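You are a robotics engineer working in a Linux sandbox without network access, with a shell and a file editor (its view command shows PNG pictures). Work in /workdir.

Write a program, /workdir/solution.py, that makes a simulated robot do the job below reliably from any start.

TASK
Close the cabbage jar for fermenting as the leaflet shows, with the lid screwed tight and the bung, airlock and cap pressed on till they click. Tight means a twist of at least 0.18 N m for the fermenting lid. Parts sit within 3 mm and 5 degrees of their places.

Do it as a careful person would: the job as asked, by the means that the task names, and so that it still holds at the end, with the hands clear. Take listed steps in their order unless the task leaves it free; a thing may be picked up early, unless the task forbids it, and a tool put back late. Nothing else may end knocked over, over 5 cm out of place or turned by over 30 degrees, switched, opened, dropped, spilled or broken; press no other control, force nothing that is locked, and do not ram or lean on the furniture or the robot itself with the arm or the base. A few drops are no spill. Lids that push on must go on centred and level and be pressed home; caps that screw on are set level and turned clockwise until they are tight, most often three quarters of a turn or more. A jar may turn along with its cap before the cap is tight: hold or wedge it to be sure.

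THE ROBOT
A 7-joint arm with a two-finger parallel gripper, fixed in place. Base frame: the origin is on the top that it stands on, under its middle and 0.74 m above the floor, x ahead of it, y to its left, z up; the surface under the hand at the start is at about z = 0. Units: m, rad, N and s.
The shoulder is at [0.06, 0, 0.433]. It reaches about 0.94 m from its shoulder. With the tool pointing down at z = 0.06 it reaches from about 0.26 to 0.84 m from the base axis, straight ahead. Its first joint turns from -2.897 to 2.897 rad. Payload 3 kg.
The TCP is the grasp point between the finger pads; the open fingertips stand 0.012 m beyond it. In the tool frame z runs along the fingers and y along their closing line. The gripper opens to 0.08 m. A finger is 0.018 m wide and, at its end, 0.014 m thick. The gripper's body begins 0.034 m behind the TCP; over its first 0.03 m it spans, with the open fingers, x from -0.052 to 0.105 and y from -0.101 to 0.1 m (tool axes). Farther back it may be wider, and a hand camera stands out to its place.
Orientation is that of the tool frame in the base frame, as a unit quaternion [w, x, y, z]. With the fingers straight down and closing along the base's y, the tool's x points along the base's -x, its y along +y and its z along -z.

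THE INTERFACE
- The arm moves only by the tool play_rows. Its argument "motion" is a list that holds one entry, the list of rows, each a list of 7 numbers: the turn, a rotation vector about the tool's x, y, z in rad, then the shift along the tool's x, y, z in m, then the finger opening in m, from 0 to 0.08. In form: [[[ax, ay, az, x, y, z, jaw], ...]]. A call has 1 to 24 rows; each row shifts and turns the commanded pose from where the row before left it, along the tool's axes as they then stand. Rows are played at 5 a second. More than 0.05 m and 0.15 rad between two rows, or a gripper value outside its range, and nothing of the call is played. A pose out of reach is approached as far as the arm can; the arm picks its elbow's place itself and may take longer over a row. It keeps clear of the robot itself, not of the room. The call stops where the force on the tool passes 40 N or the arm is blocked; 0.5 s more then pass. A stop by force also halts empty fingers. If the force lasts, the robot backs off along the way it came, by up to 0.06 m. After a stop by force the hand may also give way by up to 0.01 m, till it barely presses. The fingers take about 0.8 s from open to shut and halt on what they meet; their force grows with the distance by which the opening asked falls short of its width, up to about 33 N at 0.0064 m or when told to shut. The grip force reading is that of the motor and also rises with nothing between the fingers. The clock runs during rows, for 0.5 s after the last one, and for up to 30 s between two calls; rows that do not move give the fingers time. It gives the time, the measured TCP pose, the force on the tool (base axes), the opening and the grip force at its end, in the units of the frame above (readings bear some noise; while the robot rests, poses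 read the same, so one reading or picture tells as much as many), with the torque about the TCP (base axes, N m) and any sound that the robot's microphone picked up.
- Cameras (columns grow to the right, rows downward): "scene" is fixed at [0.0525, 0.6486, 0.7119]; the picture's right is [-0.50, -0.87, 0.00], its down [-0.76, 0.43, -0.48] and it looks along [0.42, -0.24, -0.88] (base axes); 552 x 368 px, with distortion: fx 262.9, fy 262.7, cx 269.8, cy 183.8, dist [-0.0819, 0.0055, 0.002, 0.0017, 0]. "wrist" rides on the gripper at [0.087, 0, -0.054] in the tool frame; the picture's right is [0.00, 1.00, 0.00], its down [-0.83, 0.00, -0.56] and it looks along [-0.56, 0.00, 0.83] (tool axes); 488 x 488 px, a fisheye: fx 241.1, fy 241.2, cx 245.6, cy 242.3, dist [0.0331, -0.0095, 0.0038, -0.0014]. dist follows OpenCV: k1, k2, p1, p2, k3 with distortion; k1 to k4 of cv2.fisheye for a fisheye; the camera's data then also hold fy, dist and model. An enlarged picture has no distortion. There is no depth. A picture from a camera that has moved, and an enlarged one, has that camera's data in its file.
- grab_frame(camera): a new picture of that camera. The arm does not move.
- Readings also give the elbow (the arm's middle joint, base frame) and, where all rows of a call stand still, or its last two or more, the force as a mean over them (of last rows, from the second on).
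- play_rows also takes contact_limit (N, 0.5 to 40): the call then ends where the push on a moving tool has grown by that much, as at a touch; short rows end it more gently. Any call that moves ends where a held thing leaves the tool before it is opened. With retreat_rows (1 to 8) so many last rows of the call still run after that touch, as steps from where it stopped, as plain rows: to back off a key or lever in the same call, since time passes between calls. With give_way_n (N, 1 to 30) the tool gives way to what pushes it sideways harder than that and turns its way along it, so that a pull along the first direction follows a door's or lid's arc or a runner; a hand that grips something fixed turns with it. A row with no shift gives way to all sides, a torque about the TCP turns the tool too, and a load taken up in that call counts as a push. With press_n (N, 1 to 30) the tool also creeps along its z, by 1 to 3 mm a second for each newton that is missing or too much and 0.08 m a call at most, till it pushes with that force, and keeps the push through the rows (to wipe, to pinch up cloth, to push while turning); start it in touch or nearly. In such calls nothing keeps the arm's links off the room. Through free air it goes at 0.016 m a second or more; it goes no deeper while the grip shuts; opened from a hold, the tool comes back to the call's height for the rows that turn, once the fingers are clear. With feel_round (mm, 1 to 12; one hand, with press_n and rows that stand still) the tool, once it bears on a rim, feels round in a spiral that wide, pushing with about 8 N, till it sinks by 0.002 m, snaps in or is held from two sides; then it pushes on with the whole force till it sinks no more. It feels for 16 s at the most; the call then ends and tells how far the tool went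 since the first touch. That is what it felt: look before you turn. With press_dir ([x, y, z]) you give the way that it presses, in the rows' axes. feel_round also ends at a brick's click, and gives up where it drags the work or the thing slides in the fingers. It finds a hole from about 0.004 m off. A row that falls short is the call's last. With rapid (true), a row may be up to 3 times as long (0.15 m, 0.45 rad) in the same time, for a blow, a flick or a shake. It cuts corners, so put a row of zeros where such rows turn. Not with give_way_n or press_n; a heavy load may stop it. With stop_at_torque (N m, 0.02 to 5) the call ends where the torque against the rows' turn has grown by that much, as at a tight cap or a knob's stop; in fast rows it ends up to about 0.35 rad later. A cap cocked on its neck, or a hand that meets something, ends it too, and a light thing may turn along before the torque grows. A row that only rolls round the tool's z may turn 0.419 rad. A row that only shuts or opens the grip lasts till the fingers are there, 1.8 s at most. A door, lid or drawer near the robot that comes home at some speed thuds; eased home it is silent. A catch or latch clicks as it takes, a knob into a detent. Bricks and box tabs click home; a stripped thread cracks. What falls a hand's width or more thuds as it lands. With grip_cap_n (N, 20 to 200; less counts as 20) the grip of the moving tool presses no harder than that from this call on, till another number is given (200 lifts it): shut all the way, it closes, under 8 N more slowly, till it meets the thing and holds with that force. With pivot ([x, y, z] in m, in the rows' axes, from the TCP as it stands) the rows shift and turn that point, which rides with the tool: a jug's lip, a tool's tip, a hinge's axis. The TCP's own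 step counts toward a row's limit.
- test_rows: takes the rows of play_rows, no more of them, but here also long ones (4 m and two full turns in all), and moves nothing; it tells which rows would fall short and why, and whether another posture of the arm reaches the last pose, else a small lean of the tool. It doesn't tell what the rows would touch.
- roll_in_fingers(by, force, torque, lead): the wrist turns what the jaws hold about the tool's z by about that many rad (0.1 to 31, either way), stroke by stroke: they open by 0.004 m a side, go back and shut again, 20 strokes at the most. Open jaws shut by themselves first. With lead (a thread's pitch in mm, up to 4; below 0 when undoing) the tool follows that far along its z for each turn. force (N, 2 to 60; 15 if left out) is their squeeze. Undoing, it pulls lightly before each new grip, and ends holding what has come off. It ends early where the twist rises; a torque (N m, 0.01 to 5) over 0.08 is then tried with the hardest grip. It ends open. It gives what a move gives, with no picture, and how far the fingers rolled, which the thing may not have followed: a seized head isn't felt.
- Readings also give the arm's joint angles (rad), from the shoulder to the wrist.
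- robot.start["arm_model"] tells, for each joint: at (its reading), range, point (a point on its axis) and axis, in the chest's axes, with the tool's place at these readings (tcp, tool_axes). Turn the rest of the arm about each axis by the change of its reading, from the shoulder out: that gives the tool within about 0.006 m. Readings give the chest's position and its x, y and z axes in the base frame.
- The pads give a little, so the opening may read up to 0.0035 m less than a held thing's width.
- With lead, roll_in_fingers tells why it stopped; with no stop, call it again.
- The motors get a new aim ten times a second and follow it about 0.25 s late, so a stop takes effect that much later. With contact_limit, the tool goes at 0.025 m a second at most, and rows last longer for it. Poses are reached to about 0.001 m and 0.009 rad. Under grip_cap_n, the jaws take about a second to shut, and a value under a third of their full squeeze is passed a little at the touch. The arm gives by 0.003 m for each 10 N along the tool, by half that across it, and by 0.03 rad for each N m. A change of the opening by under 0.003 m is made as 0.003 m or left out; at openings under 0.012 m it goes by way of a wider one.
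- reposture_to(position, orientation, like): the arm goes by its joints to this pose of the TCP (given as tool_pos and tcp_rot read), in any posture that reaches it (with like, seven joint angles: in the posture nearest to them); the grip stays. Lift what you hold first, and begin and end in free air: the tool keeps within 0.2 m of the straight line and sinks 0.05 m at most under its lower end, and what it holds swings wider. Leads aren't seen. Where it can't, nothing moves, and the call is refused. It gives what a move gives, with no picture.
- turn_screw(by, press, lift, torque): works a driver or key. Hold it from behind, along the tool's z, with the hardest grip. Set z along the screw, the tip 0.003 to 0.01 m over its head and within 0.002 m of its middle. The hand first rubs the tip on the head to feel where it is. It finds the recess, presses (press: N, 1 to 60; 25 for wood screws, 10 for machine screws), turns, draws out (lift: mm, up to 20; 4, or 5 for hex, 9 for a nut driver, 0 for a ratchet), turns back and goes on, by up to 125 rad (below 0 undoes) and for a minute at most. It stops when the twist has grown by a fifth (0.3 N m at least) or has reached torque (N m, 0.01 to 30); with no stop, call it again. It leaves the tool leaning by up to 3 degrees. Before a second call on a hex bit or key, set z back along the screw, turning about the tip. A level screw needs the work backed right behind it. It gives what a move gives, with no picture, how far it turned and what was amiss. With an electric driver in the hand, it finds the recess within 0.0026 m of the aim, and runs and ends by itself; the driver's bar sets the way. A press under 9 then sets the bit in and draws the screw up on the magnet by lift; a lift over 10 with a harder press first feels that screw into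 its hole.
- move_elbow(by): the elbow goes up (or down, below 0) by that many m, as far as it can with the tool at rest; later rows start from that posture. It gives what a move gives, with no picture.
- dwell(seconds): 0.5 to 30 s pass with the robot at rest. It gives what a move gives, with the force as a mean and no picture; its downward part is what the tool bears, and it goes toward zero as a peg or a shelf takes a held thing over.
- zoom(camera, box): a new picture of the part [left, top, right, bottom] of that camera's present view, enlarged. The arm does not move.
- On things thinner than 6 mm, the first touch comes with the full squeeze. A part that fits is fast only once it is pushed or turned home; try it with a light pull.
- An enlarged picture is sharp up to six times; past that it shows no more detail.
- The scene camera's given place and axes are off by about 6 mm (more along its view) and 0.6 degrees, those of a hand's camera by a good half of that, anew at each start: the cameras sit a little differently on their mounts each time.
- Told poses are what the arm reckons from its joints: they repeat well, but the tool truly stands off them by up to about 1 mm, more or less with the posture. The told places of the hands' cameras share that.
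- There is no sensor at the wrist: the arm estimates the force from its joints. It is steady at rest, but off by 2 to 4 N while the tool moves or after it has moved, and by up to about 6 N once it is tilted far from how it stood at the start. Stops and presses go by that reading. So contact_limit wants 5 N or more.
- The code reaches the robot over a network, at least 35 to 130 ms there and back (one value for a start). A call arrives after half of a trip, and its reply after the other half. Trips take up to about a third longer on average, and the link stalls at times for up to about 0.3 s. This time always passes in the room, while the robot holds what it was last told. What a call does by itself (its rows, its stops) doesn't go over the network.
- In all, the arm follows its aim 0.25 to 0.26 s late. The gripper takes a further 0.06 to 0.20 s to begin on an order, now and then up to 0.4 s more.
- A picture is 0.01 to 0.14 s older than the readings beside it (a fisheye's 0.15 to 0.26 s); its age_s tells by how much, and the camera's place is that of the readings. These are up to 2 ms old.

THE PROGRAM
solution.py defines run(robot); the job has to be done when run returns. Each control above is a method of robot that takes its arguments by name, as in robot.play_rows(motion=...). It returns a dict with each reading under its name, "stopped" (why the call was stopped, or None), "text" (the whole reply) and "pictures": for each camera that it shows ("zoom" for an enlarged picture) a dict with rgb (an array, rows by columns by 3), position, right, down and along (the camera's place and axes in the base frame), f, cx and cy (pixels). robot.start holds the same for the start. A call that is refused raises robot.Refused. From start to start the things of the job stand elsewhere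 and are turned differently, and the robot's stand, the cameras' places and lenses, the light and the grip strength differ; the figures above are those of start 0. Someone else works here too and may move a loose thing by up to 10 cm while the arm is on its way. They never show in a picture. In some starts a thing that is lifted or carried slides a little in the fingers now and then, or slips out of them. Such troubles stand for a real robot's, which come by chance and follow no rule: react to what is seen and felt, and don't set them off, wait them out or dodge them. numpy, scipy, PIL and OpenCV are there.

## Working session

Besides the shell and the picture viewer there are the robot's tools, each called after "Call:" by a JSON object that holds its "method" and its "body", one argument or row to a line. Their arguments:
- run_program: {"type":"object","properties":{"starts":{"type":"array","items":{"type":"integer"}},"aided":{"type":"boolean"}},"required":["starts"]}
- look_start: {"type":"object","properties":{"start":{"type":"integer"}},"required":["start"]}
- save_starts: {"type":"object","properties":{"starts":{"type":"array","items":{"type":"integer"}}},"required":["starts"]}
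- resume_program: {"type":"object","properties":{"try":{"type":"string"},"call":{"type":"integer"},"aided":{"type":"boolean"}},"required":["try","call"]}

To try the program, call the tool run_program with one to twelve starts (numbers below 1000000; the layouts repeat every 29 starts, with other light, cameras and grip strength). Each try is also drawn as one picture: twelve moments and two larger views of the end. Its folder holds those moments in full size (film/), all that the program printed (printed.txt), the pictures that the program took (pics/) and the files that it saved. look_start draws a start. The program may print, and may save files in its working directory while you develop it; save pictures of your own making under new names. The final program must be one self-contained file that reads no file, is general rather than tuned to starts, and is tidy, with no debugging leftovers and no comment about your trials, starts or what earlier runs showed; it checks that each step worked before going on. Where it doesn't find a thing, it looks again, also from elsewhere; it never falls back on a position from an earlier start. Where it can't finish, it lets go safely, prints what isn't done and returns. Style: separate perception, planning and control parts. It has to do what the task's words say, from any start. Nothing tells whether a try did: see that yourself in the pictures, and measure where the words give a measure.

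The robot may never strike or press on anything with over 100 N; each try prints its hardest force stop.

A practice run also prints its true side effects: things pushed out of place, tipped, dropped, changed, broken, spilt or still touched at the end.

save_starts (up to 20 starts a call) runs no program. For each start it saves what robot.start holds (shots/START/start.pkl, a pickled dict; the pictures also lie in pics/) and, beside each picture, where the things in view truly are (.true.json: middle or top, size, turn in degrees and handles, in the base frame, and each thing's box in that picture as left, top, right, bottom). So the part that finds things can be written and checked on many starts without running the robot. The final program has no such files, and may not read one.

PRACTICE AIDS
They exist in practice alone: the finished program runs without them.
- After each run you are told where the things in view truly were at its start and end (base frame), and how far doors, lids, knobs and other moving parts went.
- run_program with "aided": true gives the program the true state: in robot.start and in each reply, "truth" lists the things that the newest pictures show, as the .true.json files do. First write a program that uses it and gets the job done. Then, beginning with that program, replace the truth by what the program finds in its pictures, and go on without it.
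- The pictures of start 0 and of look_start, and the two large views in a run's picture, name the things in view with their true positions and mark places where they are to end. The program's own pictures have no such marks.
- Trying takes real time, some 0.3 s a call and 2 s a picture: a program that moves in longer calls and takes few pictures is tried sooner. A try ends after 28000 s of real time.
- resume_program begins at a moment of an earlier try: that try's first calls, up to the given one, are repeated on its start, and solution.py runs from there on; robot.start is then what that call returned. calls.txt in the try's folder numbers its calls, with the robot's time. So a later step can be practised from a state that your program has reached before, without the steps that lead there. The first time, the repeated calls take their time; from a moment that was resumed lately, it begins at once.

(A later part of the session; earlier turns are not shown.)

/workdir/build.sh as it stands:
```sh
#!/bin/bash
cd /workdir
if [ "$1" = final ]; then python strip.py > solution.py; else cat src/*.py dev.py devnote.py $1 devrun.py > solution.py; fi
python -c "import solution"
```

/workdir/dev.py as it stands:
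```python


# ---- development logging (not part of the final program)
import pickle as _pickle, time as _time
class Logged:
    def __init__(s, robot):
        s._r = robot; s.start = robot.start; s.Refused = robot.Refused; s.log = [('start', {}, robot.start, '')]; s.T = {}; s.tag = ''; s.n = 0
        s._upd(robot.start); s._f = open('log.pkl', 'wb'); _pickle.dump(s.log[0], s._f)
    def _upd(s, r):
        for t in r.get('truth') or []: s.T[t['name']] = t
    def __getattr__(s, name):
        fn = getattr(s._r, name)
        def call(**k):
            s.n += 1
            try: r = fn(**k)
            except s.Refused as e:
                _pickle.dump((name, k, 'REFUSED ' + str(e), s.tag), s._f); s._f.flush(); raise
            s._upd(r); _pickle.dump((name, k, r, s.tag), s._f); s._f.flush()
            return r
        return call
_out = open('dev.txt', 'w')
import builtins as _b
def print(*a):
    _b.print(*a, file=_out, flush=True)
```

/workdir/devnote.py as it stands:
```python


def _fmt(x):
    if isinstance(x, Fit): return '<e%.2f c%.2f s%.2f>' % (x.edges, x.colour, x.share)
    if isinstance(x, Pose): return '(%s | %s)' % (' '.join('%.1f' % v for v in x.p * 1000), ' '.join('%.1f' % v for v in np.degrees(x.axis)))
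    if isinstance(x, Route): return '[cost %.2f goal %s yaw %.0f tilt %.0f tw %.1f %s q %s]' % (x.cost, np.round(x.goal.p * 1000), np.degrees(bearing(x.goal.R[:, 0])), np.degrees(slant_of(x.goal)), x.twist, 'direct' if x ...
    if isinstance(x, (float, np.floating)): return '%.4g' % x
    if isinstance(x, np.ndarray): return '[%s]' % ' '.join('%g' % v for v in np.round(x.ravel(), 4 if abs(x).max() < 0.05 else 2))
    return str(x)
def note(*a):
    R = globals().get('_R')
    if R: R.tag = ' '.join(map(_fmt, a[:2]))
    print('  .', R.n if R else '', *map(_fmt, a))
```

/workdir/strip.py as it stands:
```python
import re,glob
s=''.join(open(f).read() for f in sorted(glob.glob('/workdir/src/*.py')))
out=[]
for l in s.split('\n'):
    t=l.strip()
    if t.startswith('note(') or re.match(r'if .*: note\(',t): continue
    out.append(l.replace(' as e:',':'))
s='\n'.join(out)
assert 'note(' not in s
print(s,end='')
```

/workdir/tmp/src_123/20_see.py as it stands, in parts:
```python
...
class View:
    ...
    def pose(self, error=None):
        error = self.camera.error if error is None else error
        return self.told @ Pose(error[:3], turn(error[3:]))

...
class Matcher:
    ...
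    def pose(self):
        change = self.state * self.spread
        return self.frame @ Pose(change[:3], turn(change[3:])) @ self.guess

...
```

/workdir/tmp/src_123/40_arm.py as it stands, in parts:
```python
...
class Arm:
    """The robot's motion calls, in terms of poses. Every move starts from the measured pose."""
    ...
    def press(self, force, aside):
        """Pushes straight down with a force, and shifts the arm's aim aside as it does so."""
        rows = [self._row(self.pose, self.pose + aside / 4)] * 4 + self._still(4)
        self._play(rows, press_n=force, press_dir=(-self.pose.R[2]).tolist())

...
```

View /workdir/tmp/a.png

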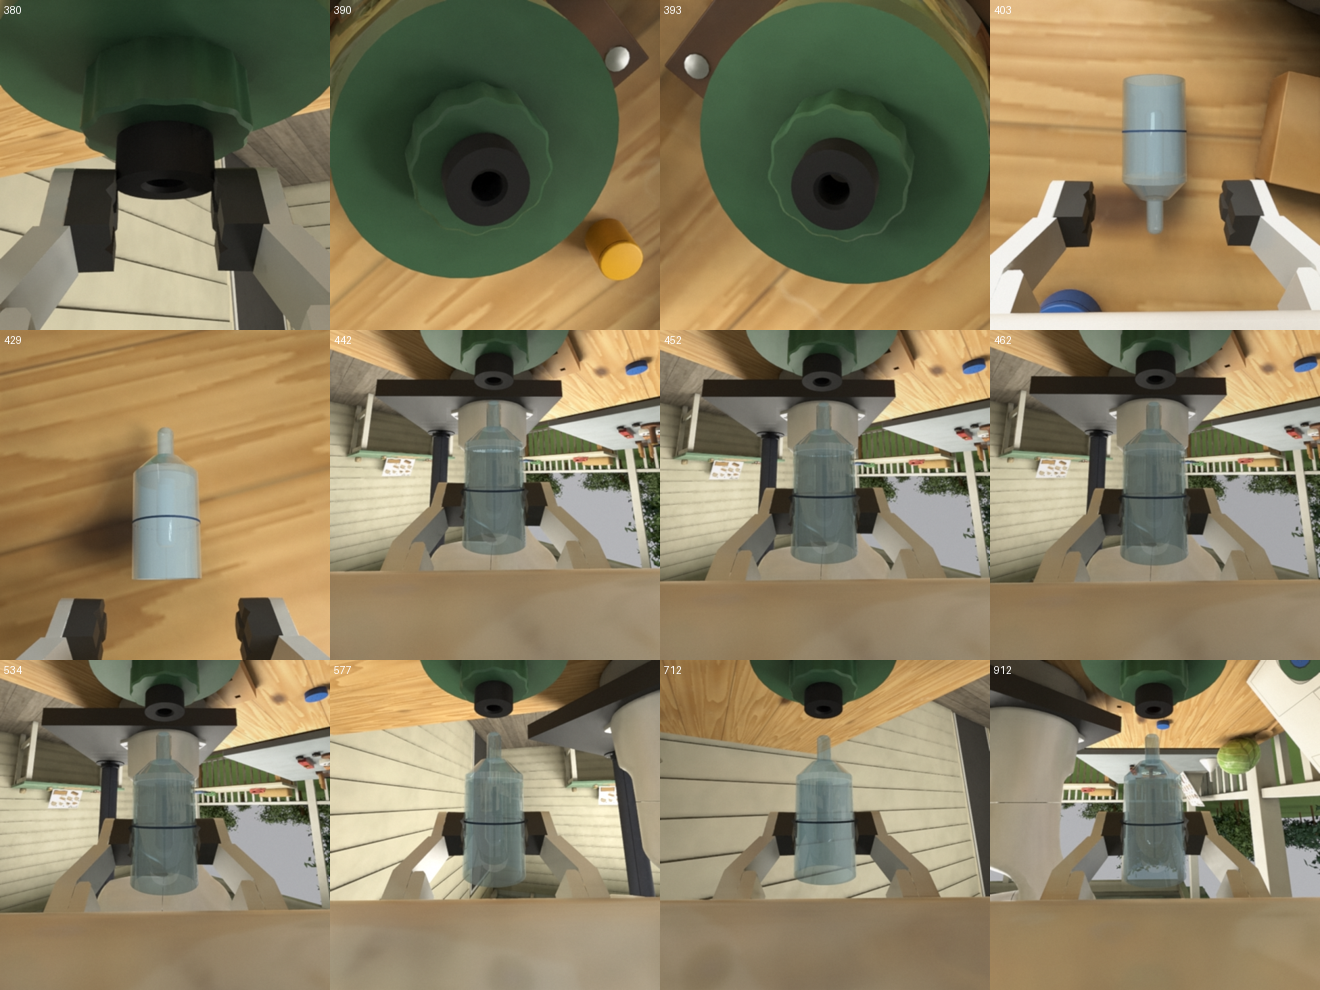

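View /workdir/tmp/b.png

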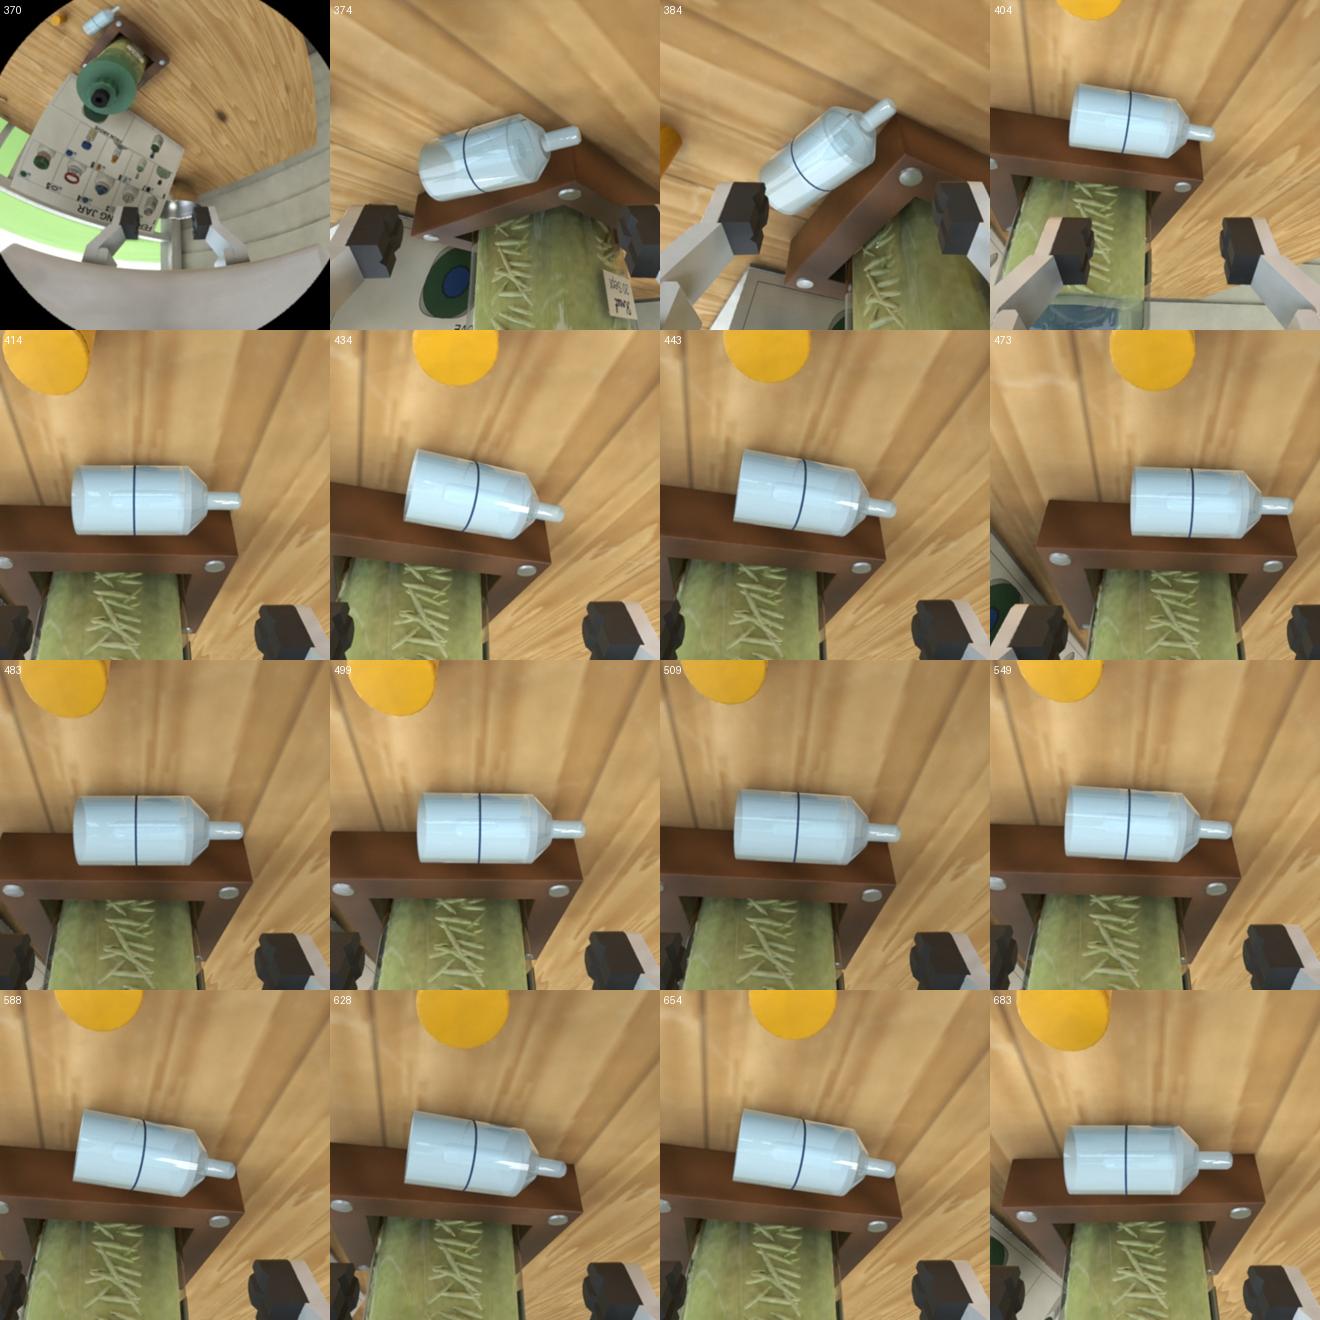

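```bash
cd /workdir && sed -n '/^class Planner/,$p' src/31_plan.py
```

```text
class Planner:
    """Chooses how the hand gets to things without touching anything else."""

    CARRY_HEIGHT = 0.33    # clears everything on the table
    CLUTTER_HEIGHT = 0.14  # only the leaflet and the jar stand higher
    LEAST_GAP = 0.002
    SHOULDER_ROOM = 0.285  # the wrist stays this far from the shoulder
    NEW_GRIP_COST = 2.5
    ARM_SHAPES = ((0, 0), (0.7, 0), (-0.7, 0), (0, 2.4), (0, -2.4))  # swivel of the elbow, flip of the wrist

    def __init__(self, kinematics, world):
        self.kinematics, self.world = kinematics, world
        self.jar_routes = {}  # the best route to the jar for each kind of hold
        self.mishaps = []  # goals of routes on which something went wrong

    def routes(self, wishes, avoid, graze=(), load=np.zeros((0, 3))):
        """Yields the routes among wishes that the arm can take, best first.

        Hand and load keep well clear of the solids in avoid; the hand may pass close to graze.
        """
        doubt, passed = self.world.table.doubt_reader(), []
        for route in wishes:
            points = route.goal @ hand_points(route.opening)
            if points[:, 2].min() < self.LEAST_GAP or clearance(points, graze) < self.LEAST_GAP / 2:
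                continue
            route.gap = clearance(points, avoid)
            if route.gap >= self.LEAST_GAP:
                route.cost += 0.016 / (route.gap + 0.003) + 6 * doubt(points).mean()
                route.cost += sum(np.all(np.less(route.goal.gap(goal), (0.04, 0.6))) for goal in self.mishaps)
                passed += self._rises(route, np.r_[hand_points(route.opening), load])
        waiting = []
        for route in self._reachable(passed):
            while waiting and waiting[0].cost <= route.cost:
                yield waiting.pop(0)
            hand, solids = hand_points(route.opening), [*avoid, *graze]
            if self._arm_gap(route.path, solids) <= 0 or any(
                    clearance(pose @ np.r_[hand, load], avoid) < self.LEAST_GAP
                    or clearance(pose @ hand, graze) < self.LEAST_GAP / 2 for pose in route.stations()):
                continue
            route.path = self.kinematics.retraced(route.stations(), route.path)
            gap = 0 if route.path is None else self._arm_gap(route.path, solids)
            if gap > 0:
                route.cost += 200 * max(0, 0.01 - gap)
                route.cost += 60 * max(0, -self._arm_gap(self.kinematics.drifted(route.path), STAND))
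                bisect.insort(waiting, route, key=lambda route: route.cost)
        yield from waiting

    def _rises(self, route, points):
        """The route with its ways up to carrying height, out or in to where the wrist is at ease."""
        lift = self.CARRY_HEIGHT - (route.near @ points)[:, 2].min()
        if lift <= 0:
            return [replace(route, rise=np.zeros(3))]
        wrist = flat(route.near.p - WRIST * route.near.axis - self.kinematics.foot)
        shift = np.clip(norm(wrist), 0.345, 0.74) - norm(wrist)
        ways = [(1, 0)] + [(1.8, 0), (2.2, 0.8), (2.2, -0.8)] * bool(shift > 0.03)
        return [replace(route, cost=route.cost + 0.2 * (stretch - 1),
                        rise=Z * lift + stretch * shift * heading(bearing(wrist) + swing)) for stretch, swing in ways]

    def _reachable(self, routes):
        """The routes that some posture can follow all the way, best first."""
        if not routes:
            return []
        swivels, flips = np.repeat(self.ARM_SHAPES, len(routes), 0).T
        chains, found = [route.stations() for route in routes] * len(self.ARM_SHAPES), []
        seeds = self.kinematics.seeds([poses[0] for poses in chains], swivels, flips)
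        for i, postures in self.kinematics.follow(chains, seeds).items():
            route, path = routes[i % len(routes)], self.kinematics.facing_forward(postures)
            slack = self.kinematics.slack(path).min()
            if slack > 0.03:
                cost = route.cost + 0.06 / min(slack, 0.5) + 0.4 * abs(path[:, 2]).max()
                cost += 3 * self.kinematics.winds_up(path) + 2 * bool(flips[i])
                found.append(replace(route, cost=cost, path=path))
        return sorted(found, key=lambda route: route.cost)

    def _arm_gap(self, postures, solids):
        """How far the elbow, forearm and wrist keep from some solids, the table and the shoulder."""
        joints, axes, tcp, tool = self.kinematics.chain(postures)
        elbow, wrist, flange = joints[:, 3], joints[:, 4], joints[:, 6]
        solids = [solid for solid in solids if solid not in PEDESTAL]
        balls = [(elbow + share * (wrist - elbow), 0.085) for share in (0.25, 0.5, 0.75, 1)]
        balls += [(joints[:, 2], 0.11), (elbow, 0.11)]
        balls += [(wrist + 0.085 * axes[:, 5] - back * axes[:, 4], 0.068) for back in (0, 0.1)]
        balls += [(flange - back * axes[:, 6], 0.055) for back in (0.06, 0.12)]
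        gaps = [np.minimum(distance(solids, centres), centres[:, 2]).min() - radius for centres, radius in balls]
        return min(*gaps, norm(tcp - WRIST * tool[:, :, 2] - joints[:, 0]).min() - self.SHOULDER_ROOM)

    def _gaps(self, posture, points):
        """The room around some points of the tool, and that around the arm."""
        points, solids = self.kinematics.pose(posture) @ points, self.world.screens()
        room = min(clearance(points, solids), points[:, 2].min() - self.CLUTTER_HEIGHT)
        return np.array([room, self._arm_gap(posture, solids)])

    def _passes(self, start, end, points, needed):
        """Whether the needed gaps are kept on the way from one posture to another."""
        way = np.linspace(start, end, 3 + int(abs(end - start).max() / 0.06))
        return all((self._gaps(q, points) > needed).all() for first in range(4) for q in way[first::4])

    def crossing(self, old, new, points):
        """The lowest stations of two routes between which the hand can swing over directly, counted from the top."""
        exits, entries = ([k for k in range(-5, 0) if self._gaps(route.path[k], points)[0] > 0.045]
                          for route in (old, new))
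        pairs = sorted(itertools.product(exits, entries),
                       key=lambda pair: old.stations()[pair[0]].p[2] + new.stations()[pair[1]].p[2])
        return next(((i, k) for i, k in pairs if self._passes(old.path[i], new.path[k], points, (0.038, 0))), (-1, -1))

    def _ways(self, start, end):
        """Chains of postures from one to another: straight, over a higher or wider point, or with the arm unfolded."""
        yield start, end
        here, middle, there = (self.kinematics.pose(q) for q in np.linspace(start, end, 3))
        height, outward = max(here.p[2], there.p[2]), unit(flat(middle.p - self.kinematics.foot))
        vias = [(middle.at_height(height + lift) + outward * shift, (start + end) / 2)
                for lift, shift in ((0.04, 0), (0.04, 0.1), (0.04, -0.1), (0.14, 0.05), (0.1, 0.2))]
        for pose, seed in vias + [(here.at_height(height), start)]:
            via, reached = self.kinematics.solve(pose.p, pose.R, seed)
            if reached[0]:
                yield start, via[0], end
        for swing in (0, 0.6, -0.6):
            yield start, self.kinematics.unfolded(start, swing), self.kinematics.unfolded(end, swing), end

    def transit(self, start, end, points):
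        """Hops (pose, posture) from one posture to another that keep the arm and points of the tool clear."""
        gaps = np.min([(0.045, 0.01), self._gaps(start, points), self._gaps(end, points)], 0)
        needed = np.minimum(gaps, 0.7 * gaps) - (0, 0.015)
        for way in self._ways(start, end):
            legs = list(zip(way, way[1:]))
            if all(self._passes(*leg, points, needed) for leg in legs):
                hops = [q for a, b in legs for q in np.linspace(a, b, 2 + int(abs(b - a)[:6].max() / 1.1))[1:]]
                return [(self.kinematics.pose(q), q) for q in hops]
        return None

    def _outlooks(self, wishes):
        """Routes to poses from which to take a picture, given as (pose, cost)."""
        routes = [Route(pose, np.zeros(3), 0.08, cost) for pose, cost in wishes]
        return self.routes(routes, self.world.obstacles() + self.world.jar())

    def over_table(self, azimuth, radius, inward=False):
        """Outlooks over a stretch of the table, looking away from the robot or back at it."""
        yaw, tilt = (azimuth + 0.5, -0.1) if inward else (azimuth + np.pi, 0.22)
        place = self.kinematics.foot + Z * 0.4
        return self._outlooks([(Pose(place + heading(azimuth) * (radius + shift), hand_down(yaw + swing, tilt)),
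                                10 * abs(shift) + abs(swing))
                               for shift in (0, 0.08, -0.06) for swing in (0, -1.0)])

    def over_jar(self, side):
        """Outlooks that see the jar across a corner of its holder; side counts quarter turns."""
        away = flat(self.world.holder.p - self.kinematics.foot)
        corner = bearing(self.world.holder.R[:, 0]) + np.pi / 4
        corner += np.pi / 2 * np.round(wrap(bearing(-away) + 0.1 - corner) / (np.pi / 2))
        place = self.world.holder.p + Z * (self.CARRY_HEIGHT + 0.013)
        return self._outlooks([(Pose(place + unit(away) * shift, hand_down(corner + side * np.pi / 2)), 12 * shift)
                               for shift in np.arange(0, 0.17, 0.02)])

    def to_jar(self, part, hold):
        """Routes that bring a held part to its seat."""
        seat = self.world.seat(part) + Z * part.drop
        lead = Z * (part.mouth + 0.016 - seat.p[2])
        for twist in part.twist:
            wishes = [Route(seat @ Pose(R=turn(Z * yaw)) @ hold, lead, part.width + part.ease, twist=twist)
                      for yaw in YAWS]
            yield from self.routes(wishes, self.world.obstacles(but=part), self.world.jar(), load_points(part, hold))

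    def to_part(self, part, pose, regrips=np.inf):
        """Routes to grip a loose part, best those that let it go straight on the jar.
        Grips that would need more than the given number of new grips are left out."""
        grips = (standing_grips(part) if pose.lean < 0.7 else skirt_grips(part) if part.shows_skirt(pose)
                 else any_grips(part, round(pose.lean, 3)))
        rated = [(grip, self._hold_cost(part, grip[0])) for grip in grips]
        rated = [entry for entry in rated if entry[1] < self.NEW_GRIP_COST * (regrips + 1)]
        for route in self._to_grips(part, pose, rated):
            hold = pose.inverse() @ route.goal
            if not turns_over(part, hold) or self.turning_over(part, hold, route.path[3]):
                yield route

    def to_cornered(self, part, pose):
        """Routes to any grip that gets a part out of a tight corner, if need be with the hand off to one side."""
        rated = [(grip, self._regrip_cost(part, grip[0])) for grip in any_grips(part, round(pose.lean, 3), fine=True)]
        yield from self._to_grips(part, pose, rated, sides=(0, 0.5, -0.5, 1, -1))

    def _to_grips(self, part, pose, rated_grips, sides=(0,)):
        avoid, graze, wishes = self.world.obstacles(but=part), part.shape.at(pose), []
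        (graze if part.spot(pose)[2] > 0.12 else avoid).extend(self.world.jar())
        for ((hold, opening, cost), hold_cost), side in itertools.product(rated_grips, sides):
            aside = side * (0.088 - opening) / 2
            goal, opening = pose @ hold @ Pose(Y * aside), round(min(opening + 2 * abs(aside), 0.08), 3)
            wishes.append(Route(goal, -0.055 * goal.axis, opening, cost + hold_cost + 50 * abs(aside),
                                direct=hold_cost < self.NEW_GRIP_COST, aside=aside))
        wishes, screens = sieve(wishes, avoid), self.world.screens()
        for route in wishes:
            route.cost += 1.5 * any(solid.hides(part.middle(pose), route.near @ CAMERA.p) for solid in screens)
        return self.routes(wishes, avoid, graze)

    @staticmethod
    def _kind(part, hold):
        return part, round(slant_of(hold), 2), *(hold.p @ hold.R * (1, 0, 1)).round(3)

    def rule_out(self, part, hold):
        """Notes that the arm found no way to the jar with this kind of hold."""
        self.jar_routes[self._kind(part, hold)] = None

    def _hold_cost(self, part, hold):
        """How awkward it is to get a part on the jar when it is held this way."""
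        off_best = abs(slant_of(hold) - part.slant)
        if abs(hold.R[2, 1]) < 0.05 and off_best < (0.25 if part.slant else 0.45) and hold.p[2] > part.grip - 0.002:
            kind = self._kind(part, hold)
            if kind not in self.jar_routes:
                self.jar_routes[kind] = next(self.to_jar(part, hold), None)
            if self.jar_routes[kind]:
                return min(4 * off_best + 0.5 * self.jar_routes[kind].cost, self.NEW_GRIP_COST - 0.5)
        return self._regrip_cost(part, hold)

    def _regrip_cost(self, part, hold):
        release = best_release(part, hold)
        return self.NEW_GRIP_COST * (1 + release.rank + 0.8 * release.risk)

    def to_fitted(self, part, pose):
        """Routes to take a new grip from above on a part that stands on the jar."""
        lead = Z * max(0.045, part.mouth + 0.016 - part.seat)
        for twist in part.twist:
            wishes = [Route(pose @ hold, lead, part.width + part.ease, 5 * cost, twist)
                      for hold, _, cost in standing_grips(part) if hold.lean > np.pi - 0.45]
            yield from self.routes(wishes, self.world.obstacles(but=part), self.world.jar())

    def turning_over(self, part, hold, posture):
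        """How a held part is turned over where it is, low above the table; None if there is no room for that.

        Gives the poses of the swing, those of a retreat on which the sinking fingertips let the part
        slide off them, and the route by which the hand then leaves.
        """
        start, release, hand = self.kinematics.pose(posture), best_release(part, hold), hand_points(0.04)
        laden, solids = np.r_[hand, load_points(part, hold)], self.world.obstacles(but=part) + self.world.jar()
        yaw, backs = bearing(start.R[:, 0]), np.linspace(0.015, 0.12, 8)
        goal = Pose(start.at_height(release.height).p, hand_down(yaw, release.tilt))
        swing = [start.towards(goal, share) for share in np.linspace(0, 1, 23)[1:]]
        swing = [pose + Z * max(0.0, 0.012 - (pose @ laden)[:, 2].min()) for pose in swing]
        retreat = [Pose(flat(goal.p) - back * heading(yaw) + Z * (hand_drop(tilt) + 0.005), hand_down(yaw, tilt))
                   for back, tilt in zip(backs, np.interp(backs, (0, 0.075), (release.tilt, 0.8)))]
        route = self._rises(Route(retreat[-1], 0.04 * Z, 0.04), hand)[0]
        path = self.kinematics.follow([swing + retreat + route.stations()], posture).get(0)
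        if path is None or self.kinematics.overbent(path) or self._arm_gap(path, solids) < 0:
            return None
        swept = [pose @ laden for pose in swing] + [pose @ hand for pose in retreat + route.stations()]
        doubt = self.world.table.doubt_reader()(goal @ hand).mean()
        if doubt > 0.3 or min(clearance(points, solids) for points in swept) < 0.012:
            return None
        return swing, retreat, replace(route, path=path[len(swing + retreat):])

    def to_table(self, part, hold, opening):
        """Routes that set a held part down on bare wood, as nearly upright as can be,
        at a place where it can then be gripped better."""
        release, others = best_release(part, hold), self.world.obstacles(but=part) + self.world.jar()
        spots = np.array([flat(self.world.holder.p) + reach * heading(yaw)
                          for reach in (0.17, 0.22, 0.27, 0.32) for yaw in YAWS])
        room = np.minimum(self.world.table.room(spots) + 0.03, distance(others, spots + Z * 0.02))
        costs = 8 * abs(norm(spots - self.kinematics.foot) - 0.5) - 20 * np.minimum(room, 0.14)
        for spot in spots[[i for i in np.argsort(costs) if room[i] > part.radius + 0.04][:6]]:
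            goals = [Pose(spot + Z * release.height, hand_down(yaw, release.tilt)) for yaw in YAWS]
            goals = [goal + flat(spot - part.middle(goal @ hold.inverse())) for goal in goals]
            wishes, found = [Route(goal, 0.015 * Z - 0.04 * goal.axis, opening) for goal in goals], []
            for route in self.routes(wishes, others, (), load_points(part, hold)):
                rest = settled(part, route.goal @ hold.inverse())
                if all(route.goal is not other.goal for other, _ in found):
                    found.append((route, next(self.to_part(part, rest, release.rank), None)))
                if is_round(rest.lean):
                    break
            found = [(route.cost + again.cost, route) for route, again in found if again]
            yield from (route for _, route in sorted(found, key=lambda entry: entry[0])[:3])
```

```bash
cd /workdir && sed -n 398,409p runs/127_start316/calls.txt | tr '\n' ';'; cat > x38.py <<'EOF'

def run(robot):
    arm = Arm(robot); arm.jaw = 0.028
    def show(tag):
        T = {t['name'].split()[-1]: t for t in robot.grab_frame(camera="scene").get('truth') or []}
        T.update({t['name'].split()[-1]: t for t in robot.grab_frame(camera="wrist").get('truth') or []})
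        print(tag, np.round(arm.pose.p * 1000, 1), arm.reading['wrist_force'], arm.opening, arm.clicked, (arm.reading['stopped'] or '')[:30])
        print('  ', *[(k[:3], *np.round(np.array(T[k]['centre']) * 1000).astype(int).tolist()) for k in ('airlock', 'bung', 'disc', 'weight') if k in T])
    show('start')
    robot.zoom(camera='wrist', box=[195, 60, 295, 160])
    for force in (6, 10, 15, 20, 25):
        arm.press(force, np.zeros(3)); show('press %d' % force)
        if arm.clicked: break
    robot.zoom(camera='wrist', box=[195, 60, 295, 160])
EOF
./build.sh x38.py
```

```text
398 625.7 s zoom;399 626.8 s play_rows;400 627.5 s play_rows;401 628.3 s play_rows;402 629.1 s play_rows;403 630.8 s play_rows;404 632.1 s play_rows;405 633.4 s play_rows;406 634.2 s play_rows;407 635.3 s dwell;408 635.3 s zoom;409 636.4 s play_rows;
```

Call:
{"method": "resume_program", "body": {
  "try": "127_start316",
  "call": 404,
  "aided": true
}}

```text
start 316: the program ran to its end; ended at 644 s after 19 calls; force stops 0; side effects: kr lock is still touched; picture: runs/128_start316/film.png
truly, at the start (base frame, m): follower disc middle [0.302, 0.171, 0.025], turned 171.0 degrees; stoneware weight middle [0.438, 0.129, 0.02], turned 131.0 degrees; rim seal middle [0.641, 0.379, 0.006], turned 123.0 degrees; airlock bell middle [0.258, 0.109, 0.016], turned -134.0 degrees; fermenting lid middle [0.578, 0.185, 0.021], turned -133.0 degrees; rubber bung middle [0.325, -0.081, 0.011], turned -137.0 degrees; airlock middle [0.05, -0.228, 0.017], turned -131.0 degrees; airlock cap middle [0.09, -0.327, 0.008], turned 91.0 degrees; cabbage jar middle [0.364, 0.004, 0.079], turned -135.0 degrees
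truly, at the end (base frame, m): follower disc middle [0.367, 0.004, 0.119], turned 106.0 degrees; stoneware weight middle [0.367, 0.004, 0.119], turned 100.0 degrees; airlock bell middle [0.258, 0.109, 0.016], turned -134.0 degrees; fermenting lid middle [0.364, 0.004, 0.151], turned 76.0 degrees; rubber bung middle [0.364, 0.004, 0.173], turned -11.0 degrees; airlock middle [0.37, 0.003, 0.223], turned -136.0 degrees; airlock cap middle [0.09, -0.327, 0.008], turned 91.0 degrees; cabbage jar middle [0.364, 0.004, 0.079], turned -139.0 degrees; leaflet middle [0.553, -0.192, 0.133], turned -131.0 degrees; drying block middle [0.135, -0.131, 0.011], turned -144.0 degrees
press 15 [373.6   3.3 244.7] [-1.6, 2.7, 16.0] 0.0328 False
('air', 369, 3, 223) ('bun', 364, 4, 174) ('dis', 367, 4, 119) ('wei', 367, 4, 119)
press 20 [374.    3.3 244.7] [-1.5, 3.0, 19.3] 0.0328 False
('air', 369, 3, 223) ('bun', 364, 4, 173) ('dis', 367, 4, 119) ('wei', 367, 4, 119)
press 25 [375.2   3.3 244.4] [-1.2, 2.3, 24.6] 0.0328 False
('air', 370, 3, 223) ('bun', 364, 4, 173) ('dis', 367, 4, 119) ('wei', 367, 4, 119)
```

```bash
cd /workdir && cp tmp/final_125.py solution.py; ls runs/128_start316/pics | tail -30 | tr '\n' ' '
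```

```text
450_scene.json 450_scene.png 451_wrist.json 451_wrist.png 452_zoom.json 452_zoom.png 454_scene.json 454_scene.png 455_wrist.json 455_wrist.png 457_scene.json 457_scene.png 458_wrist.json 458_wrist.png 460_scene.json 460_scene.png 461_wrist.json 461_wrist.png 463_scene.json 463_scene.png 464_wrist.json 464_wrist.png 466_scene.json 466_scene.png 467_wrist.json 467_wrist.png 468_zoom.json 468_zoom.png 
```

```bash
cd /workdir && ls && cmp solution.py tmp/final_125.py && wc -l src/*.py && cat runs/128_start316/printed.txt | cut -c1-200 | head -40 && cat runs/127_start316/printed.txt | cut -c1-200 | head -40
```

```text
__pycache__
body.py
build.sh
ck.py
collect.py
colstat.py
data.py
dev.py
dev.txt
devnote.py
devrun.py
dv.py
e1.py
e2.py
e3.py
e4.py
e5.py
e5b.py
e6.py
e6b.py
e7.py
e7b.py
e8.py
e8b.py
ed.py
ev.py
kin0.py
lg.py
lib0.py
meas.py
meas2.py
meas3.py
mkmeta.py
n.sh
part.sh
pics
prof.py
res.py
runs
sh.py
sh2.py
shots
show.py
solution.py
src
start0
stops.py
strip.py
t1.py
t10.py
t11.py
t12.py
t13.py
t14.py
t15.py
t16.py
t17.py
t18.py
t19.py
t2.py
t20.py
t21.py
t22.py
t23.py
t24.py
t25.py
t26.py
t27.py
t28.py
t29.py
t3.py
t30.py
t31.py
t32.py
t33.py
t34.py
t35.py
t36.py
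t37.py
t38.py
t4.py
t40.py
t41.py
t42.py
t43.py
t44.py
t45.py
t46.py
t47.py
t48.py
t49.py
t5.py
t50.py
t51.py
t52.py
t53.py
t54.py
t55.py
t56.py
t57.py
t58.py
t59.py
t6.py
t60.py
t61.py
t62.py
t63.py
t64.py
t65.py
t66.py
t67.py
t68.py
t69.py
t7.py
t70.py
t71.py
t72.py
t73.py
t74.py
t75.py
t76.py
t77.py
t8.py
t80.py
t81.py
t82.py
t83.py
t84.py
t85.py
t86.py
t87.py
t88.py
t89.py
t9.py
t90.py
t91.py
t92.py
t93.py
t94.py
t95.py
t96.py
t97.py
tmp
tools.py
top.py
tr.py
tr2.py
tr3.py
tr4.py
x1.py
x10.py
x11.py
x12.py
x2.py
x20.py
x21.py
x22.py
x23.py
x24.py
x3.py
x30.py
x31.py
x32.py
x33.py
x34.py
x35.py
x36.py
x37.py
x38.py
x4.py
x5.py
x6.py
x7.py
x8.py
x9.py
xs.py
   123 src/00_head.py
   270 src/10_things.py
   331 src/20_see.py
   402 src/21_find.py
   142 src/30_kin.py
   425 src/31_plan.py
   199 src/40_arm.py
   521 src/50_job.py
  2413 total
press 15 [373.6   3.3 244.7] [-1.6, 2.7, 16.0] 0.0328 False
('air', 369, 3, 223) ('bun', 364, 4, 174) ('dis', 367, 4, 119) ('wei', 367, 4, 119)
press 20 [374.    3.3 244.7] [-1.5, 3.0, 19.3] 0.0328 False
('air', 369, 3, 223) ('bun', 364, 4, 173) ('dis', 367, 4, 119) ('wei', 367, 4, 119)
press 25 [375.2   3.3 244.4] [-1.2, 2.3, 24.6] 0.0328 False
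('air', 370, 3, 223) ('bun', 364, 4, 173) ('dis', 367, 4, 119) ('wei', 367, 4, 119)
weight: the weight does not sit right on the jar
rim seal: it slipped out of the fingers
airlock: the airlock does not go on
airlock: the airlock does not go on
airlock: the airlock does not go on
airlock: it slipped out of the fingers
airlock: the airlock does not go on
airlock: the airlock does not go on
airlock: the airlock does not go on
airlock: the airlock does not go on
airlock: the airlock does not go on
airlock: it slipped out of the fingers
Stopped: the airlock could not be put on. Not done: airlock, bell, cap.
```

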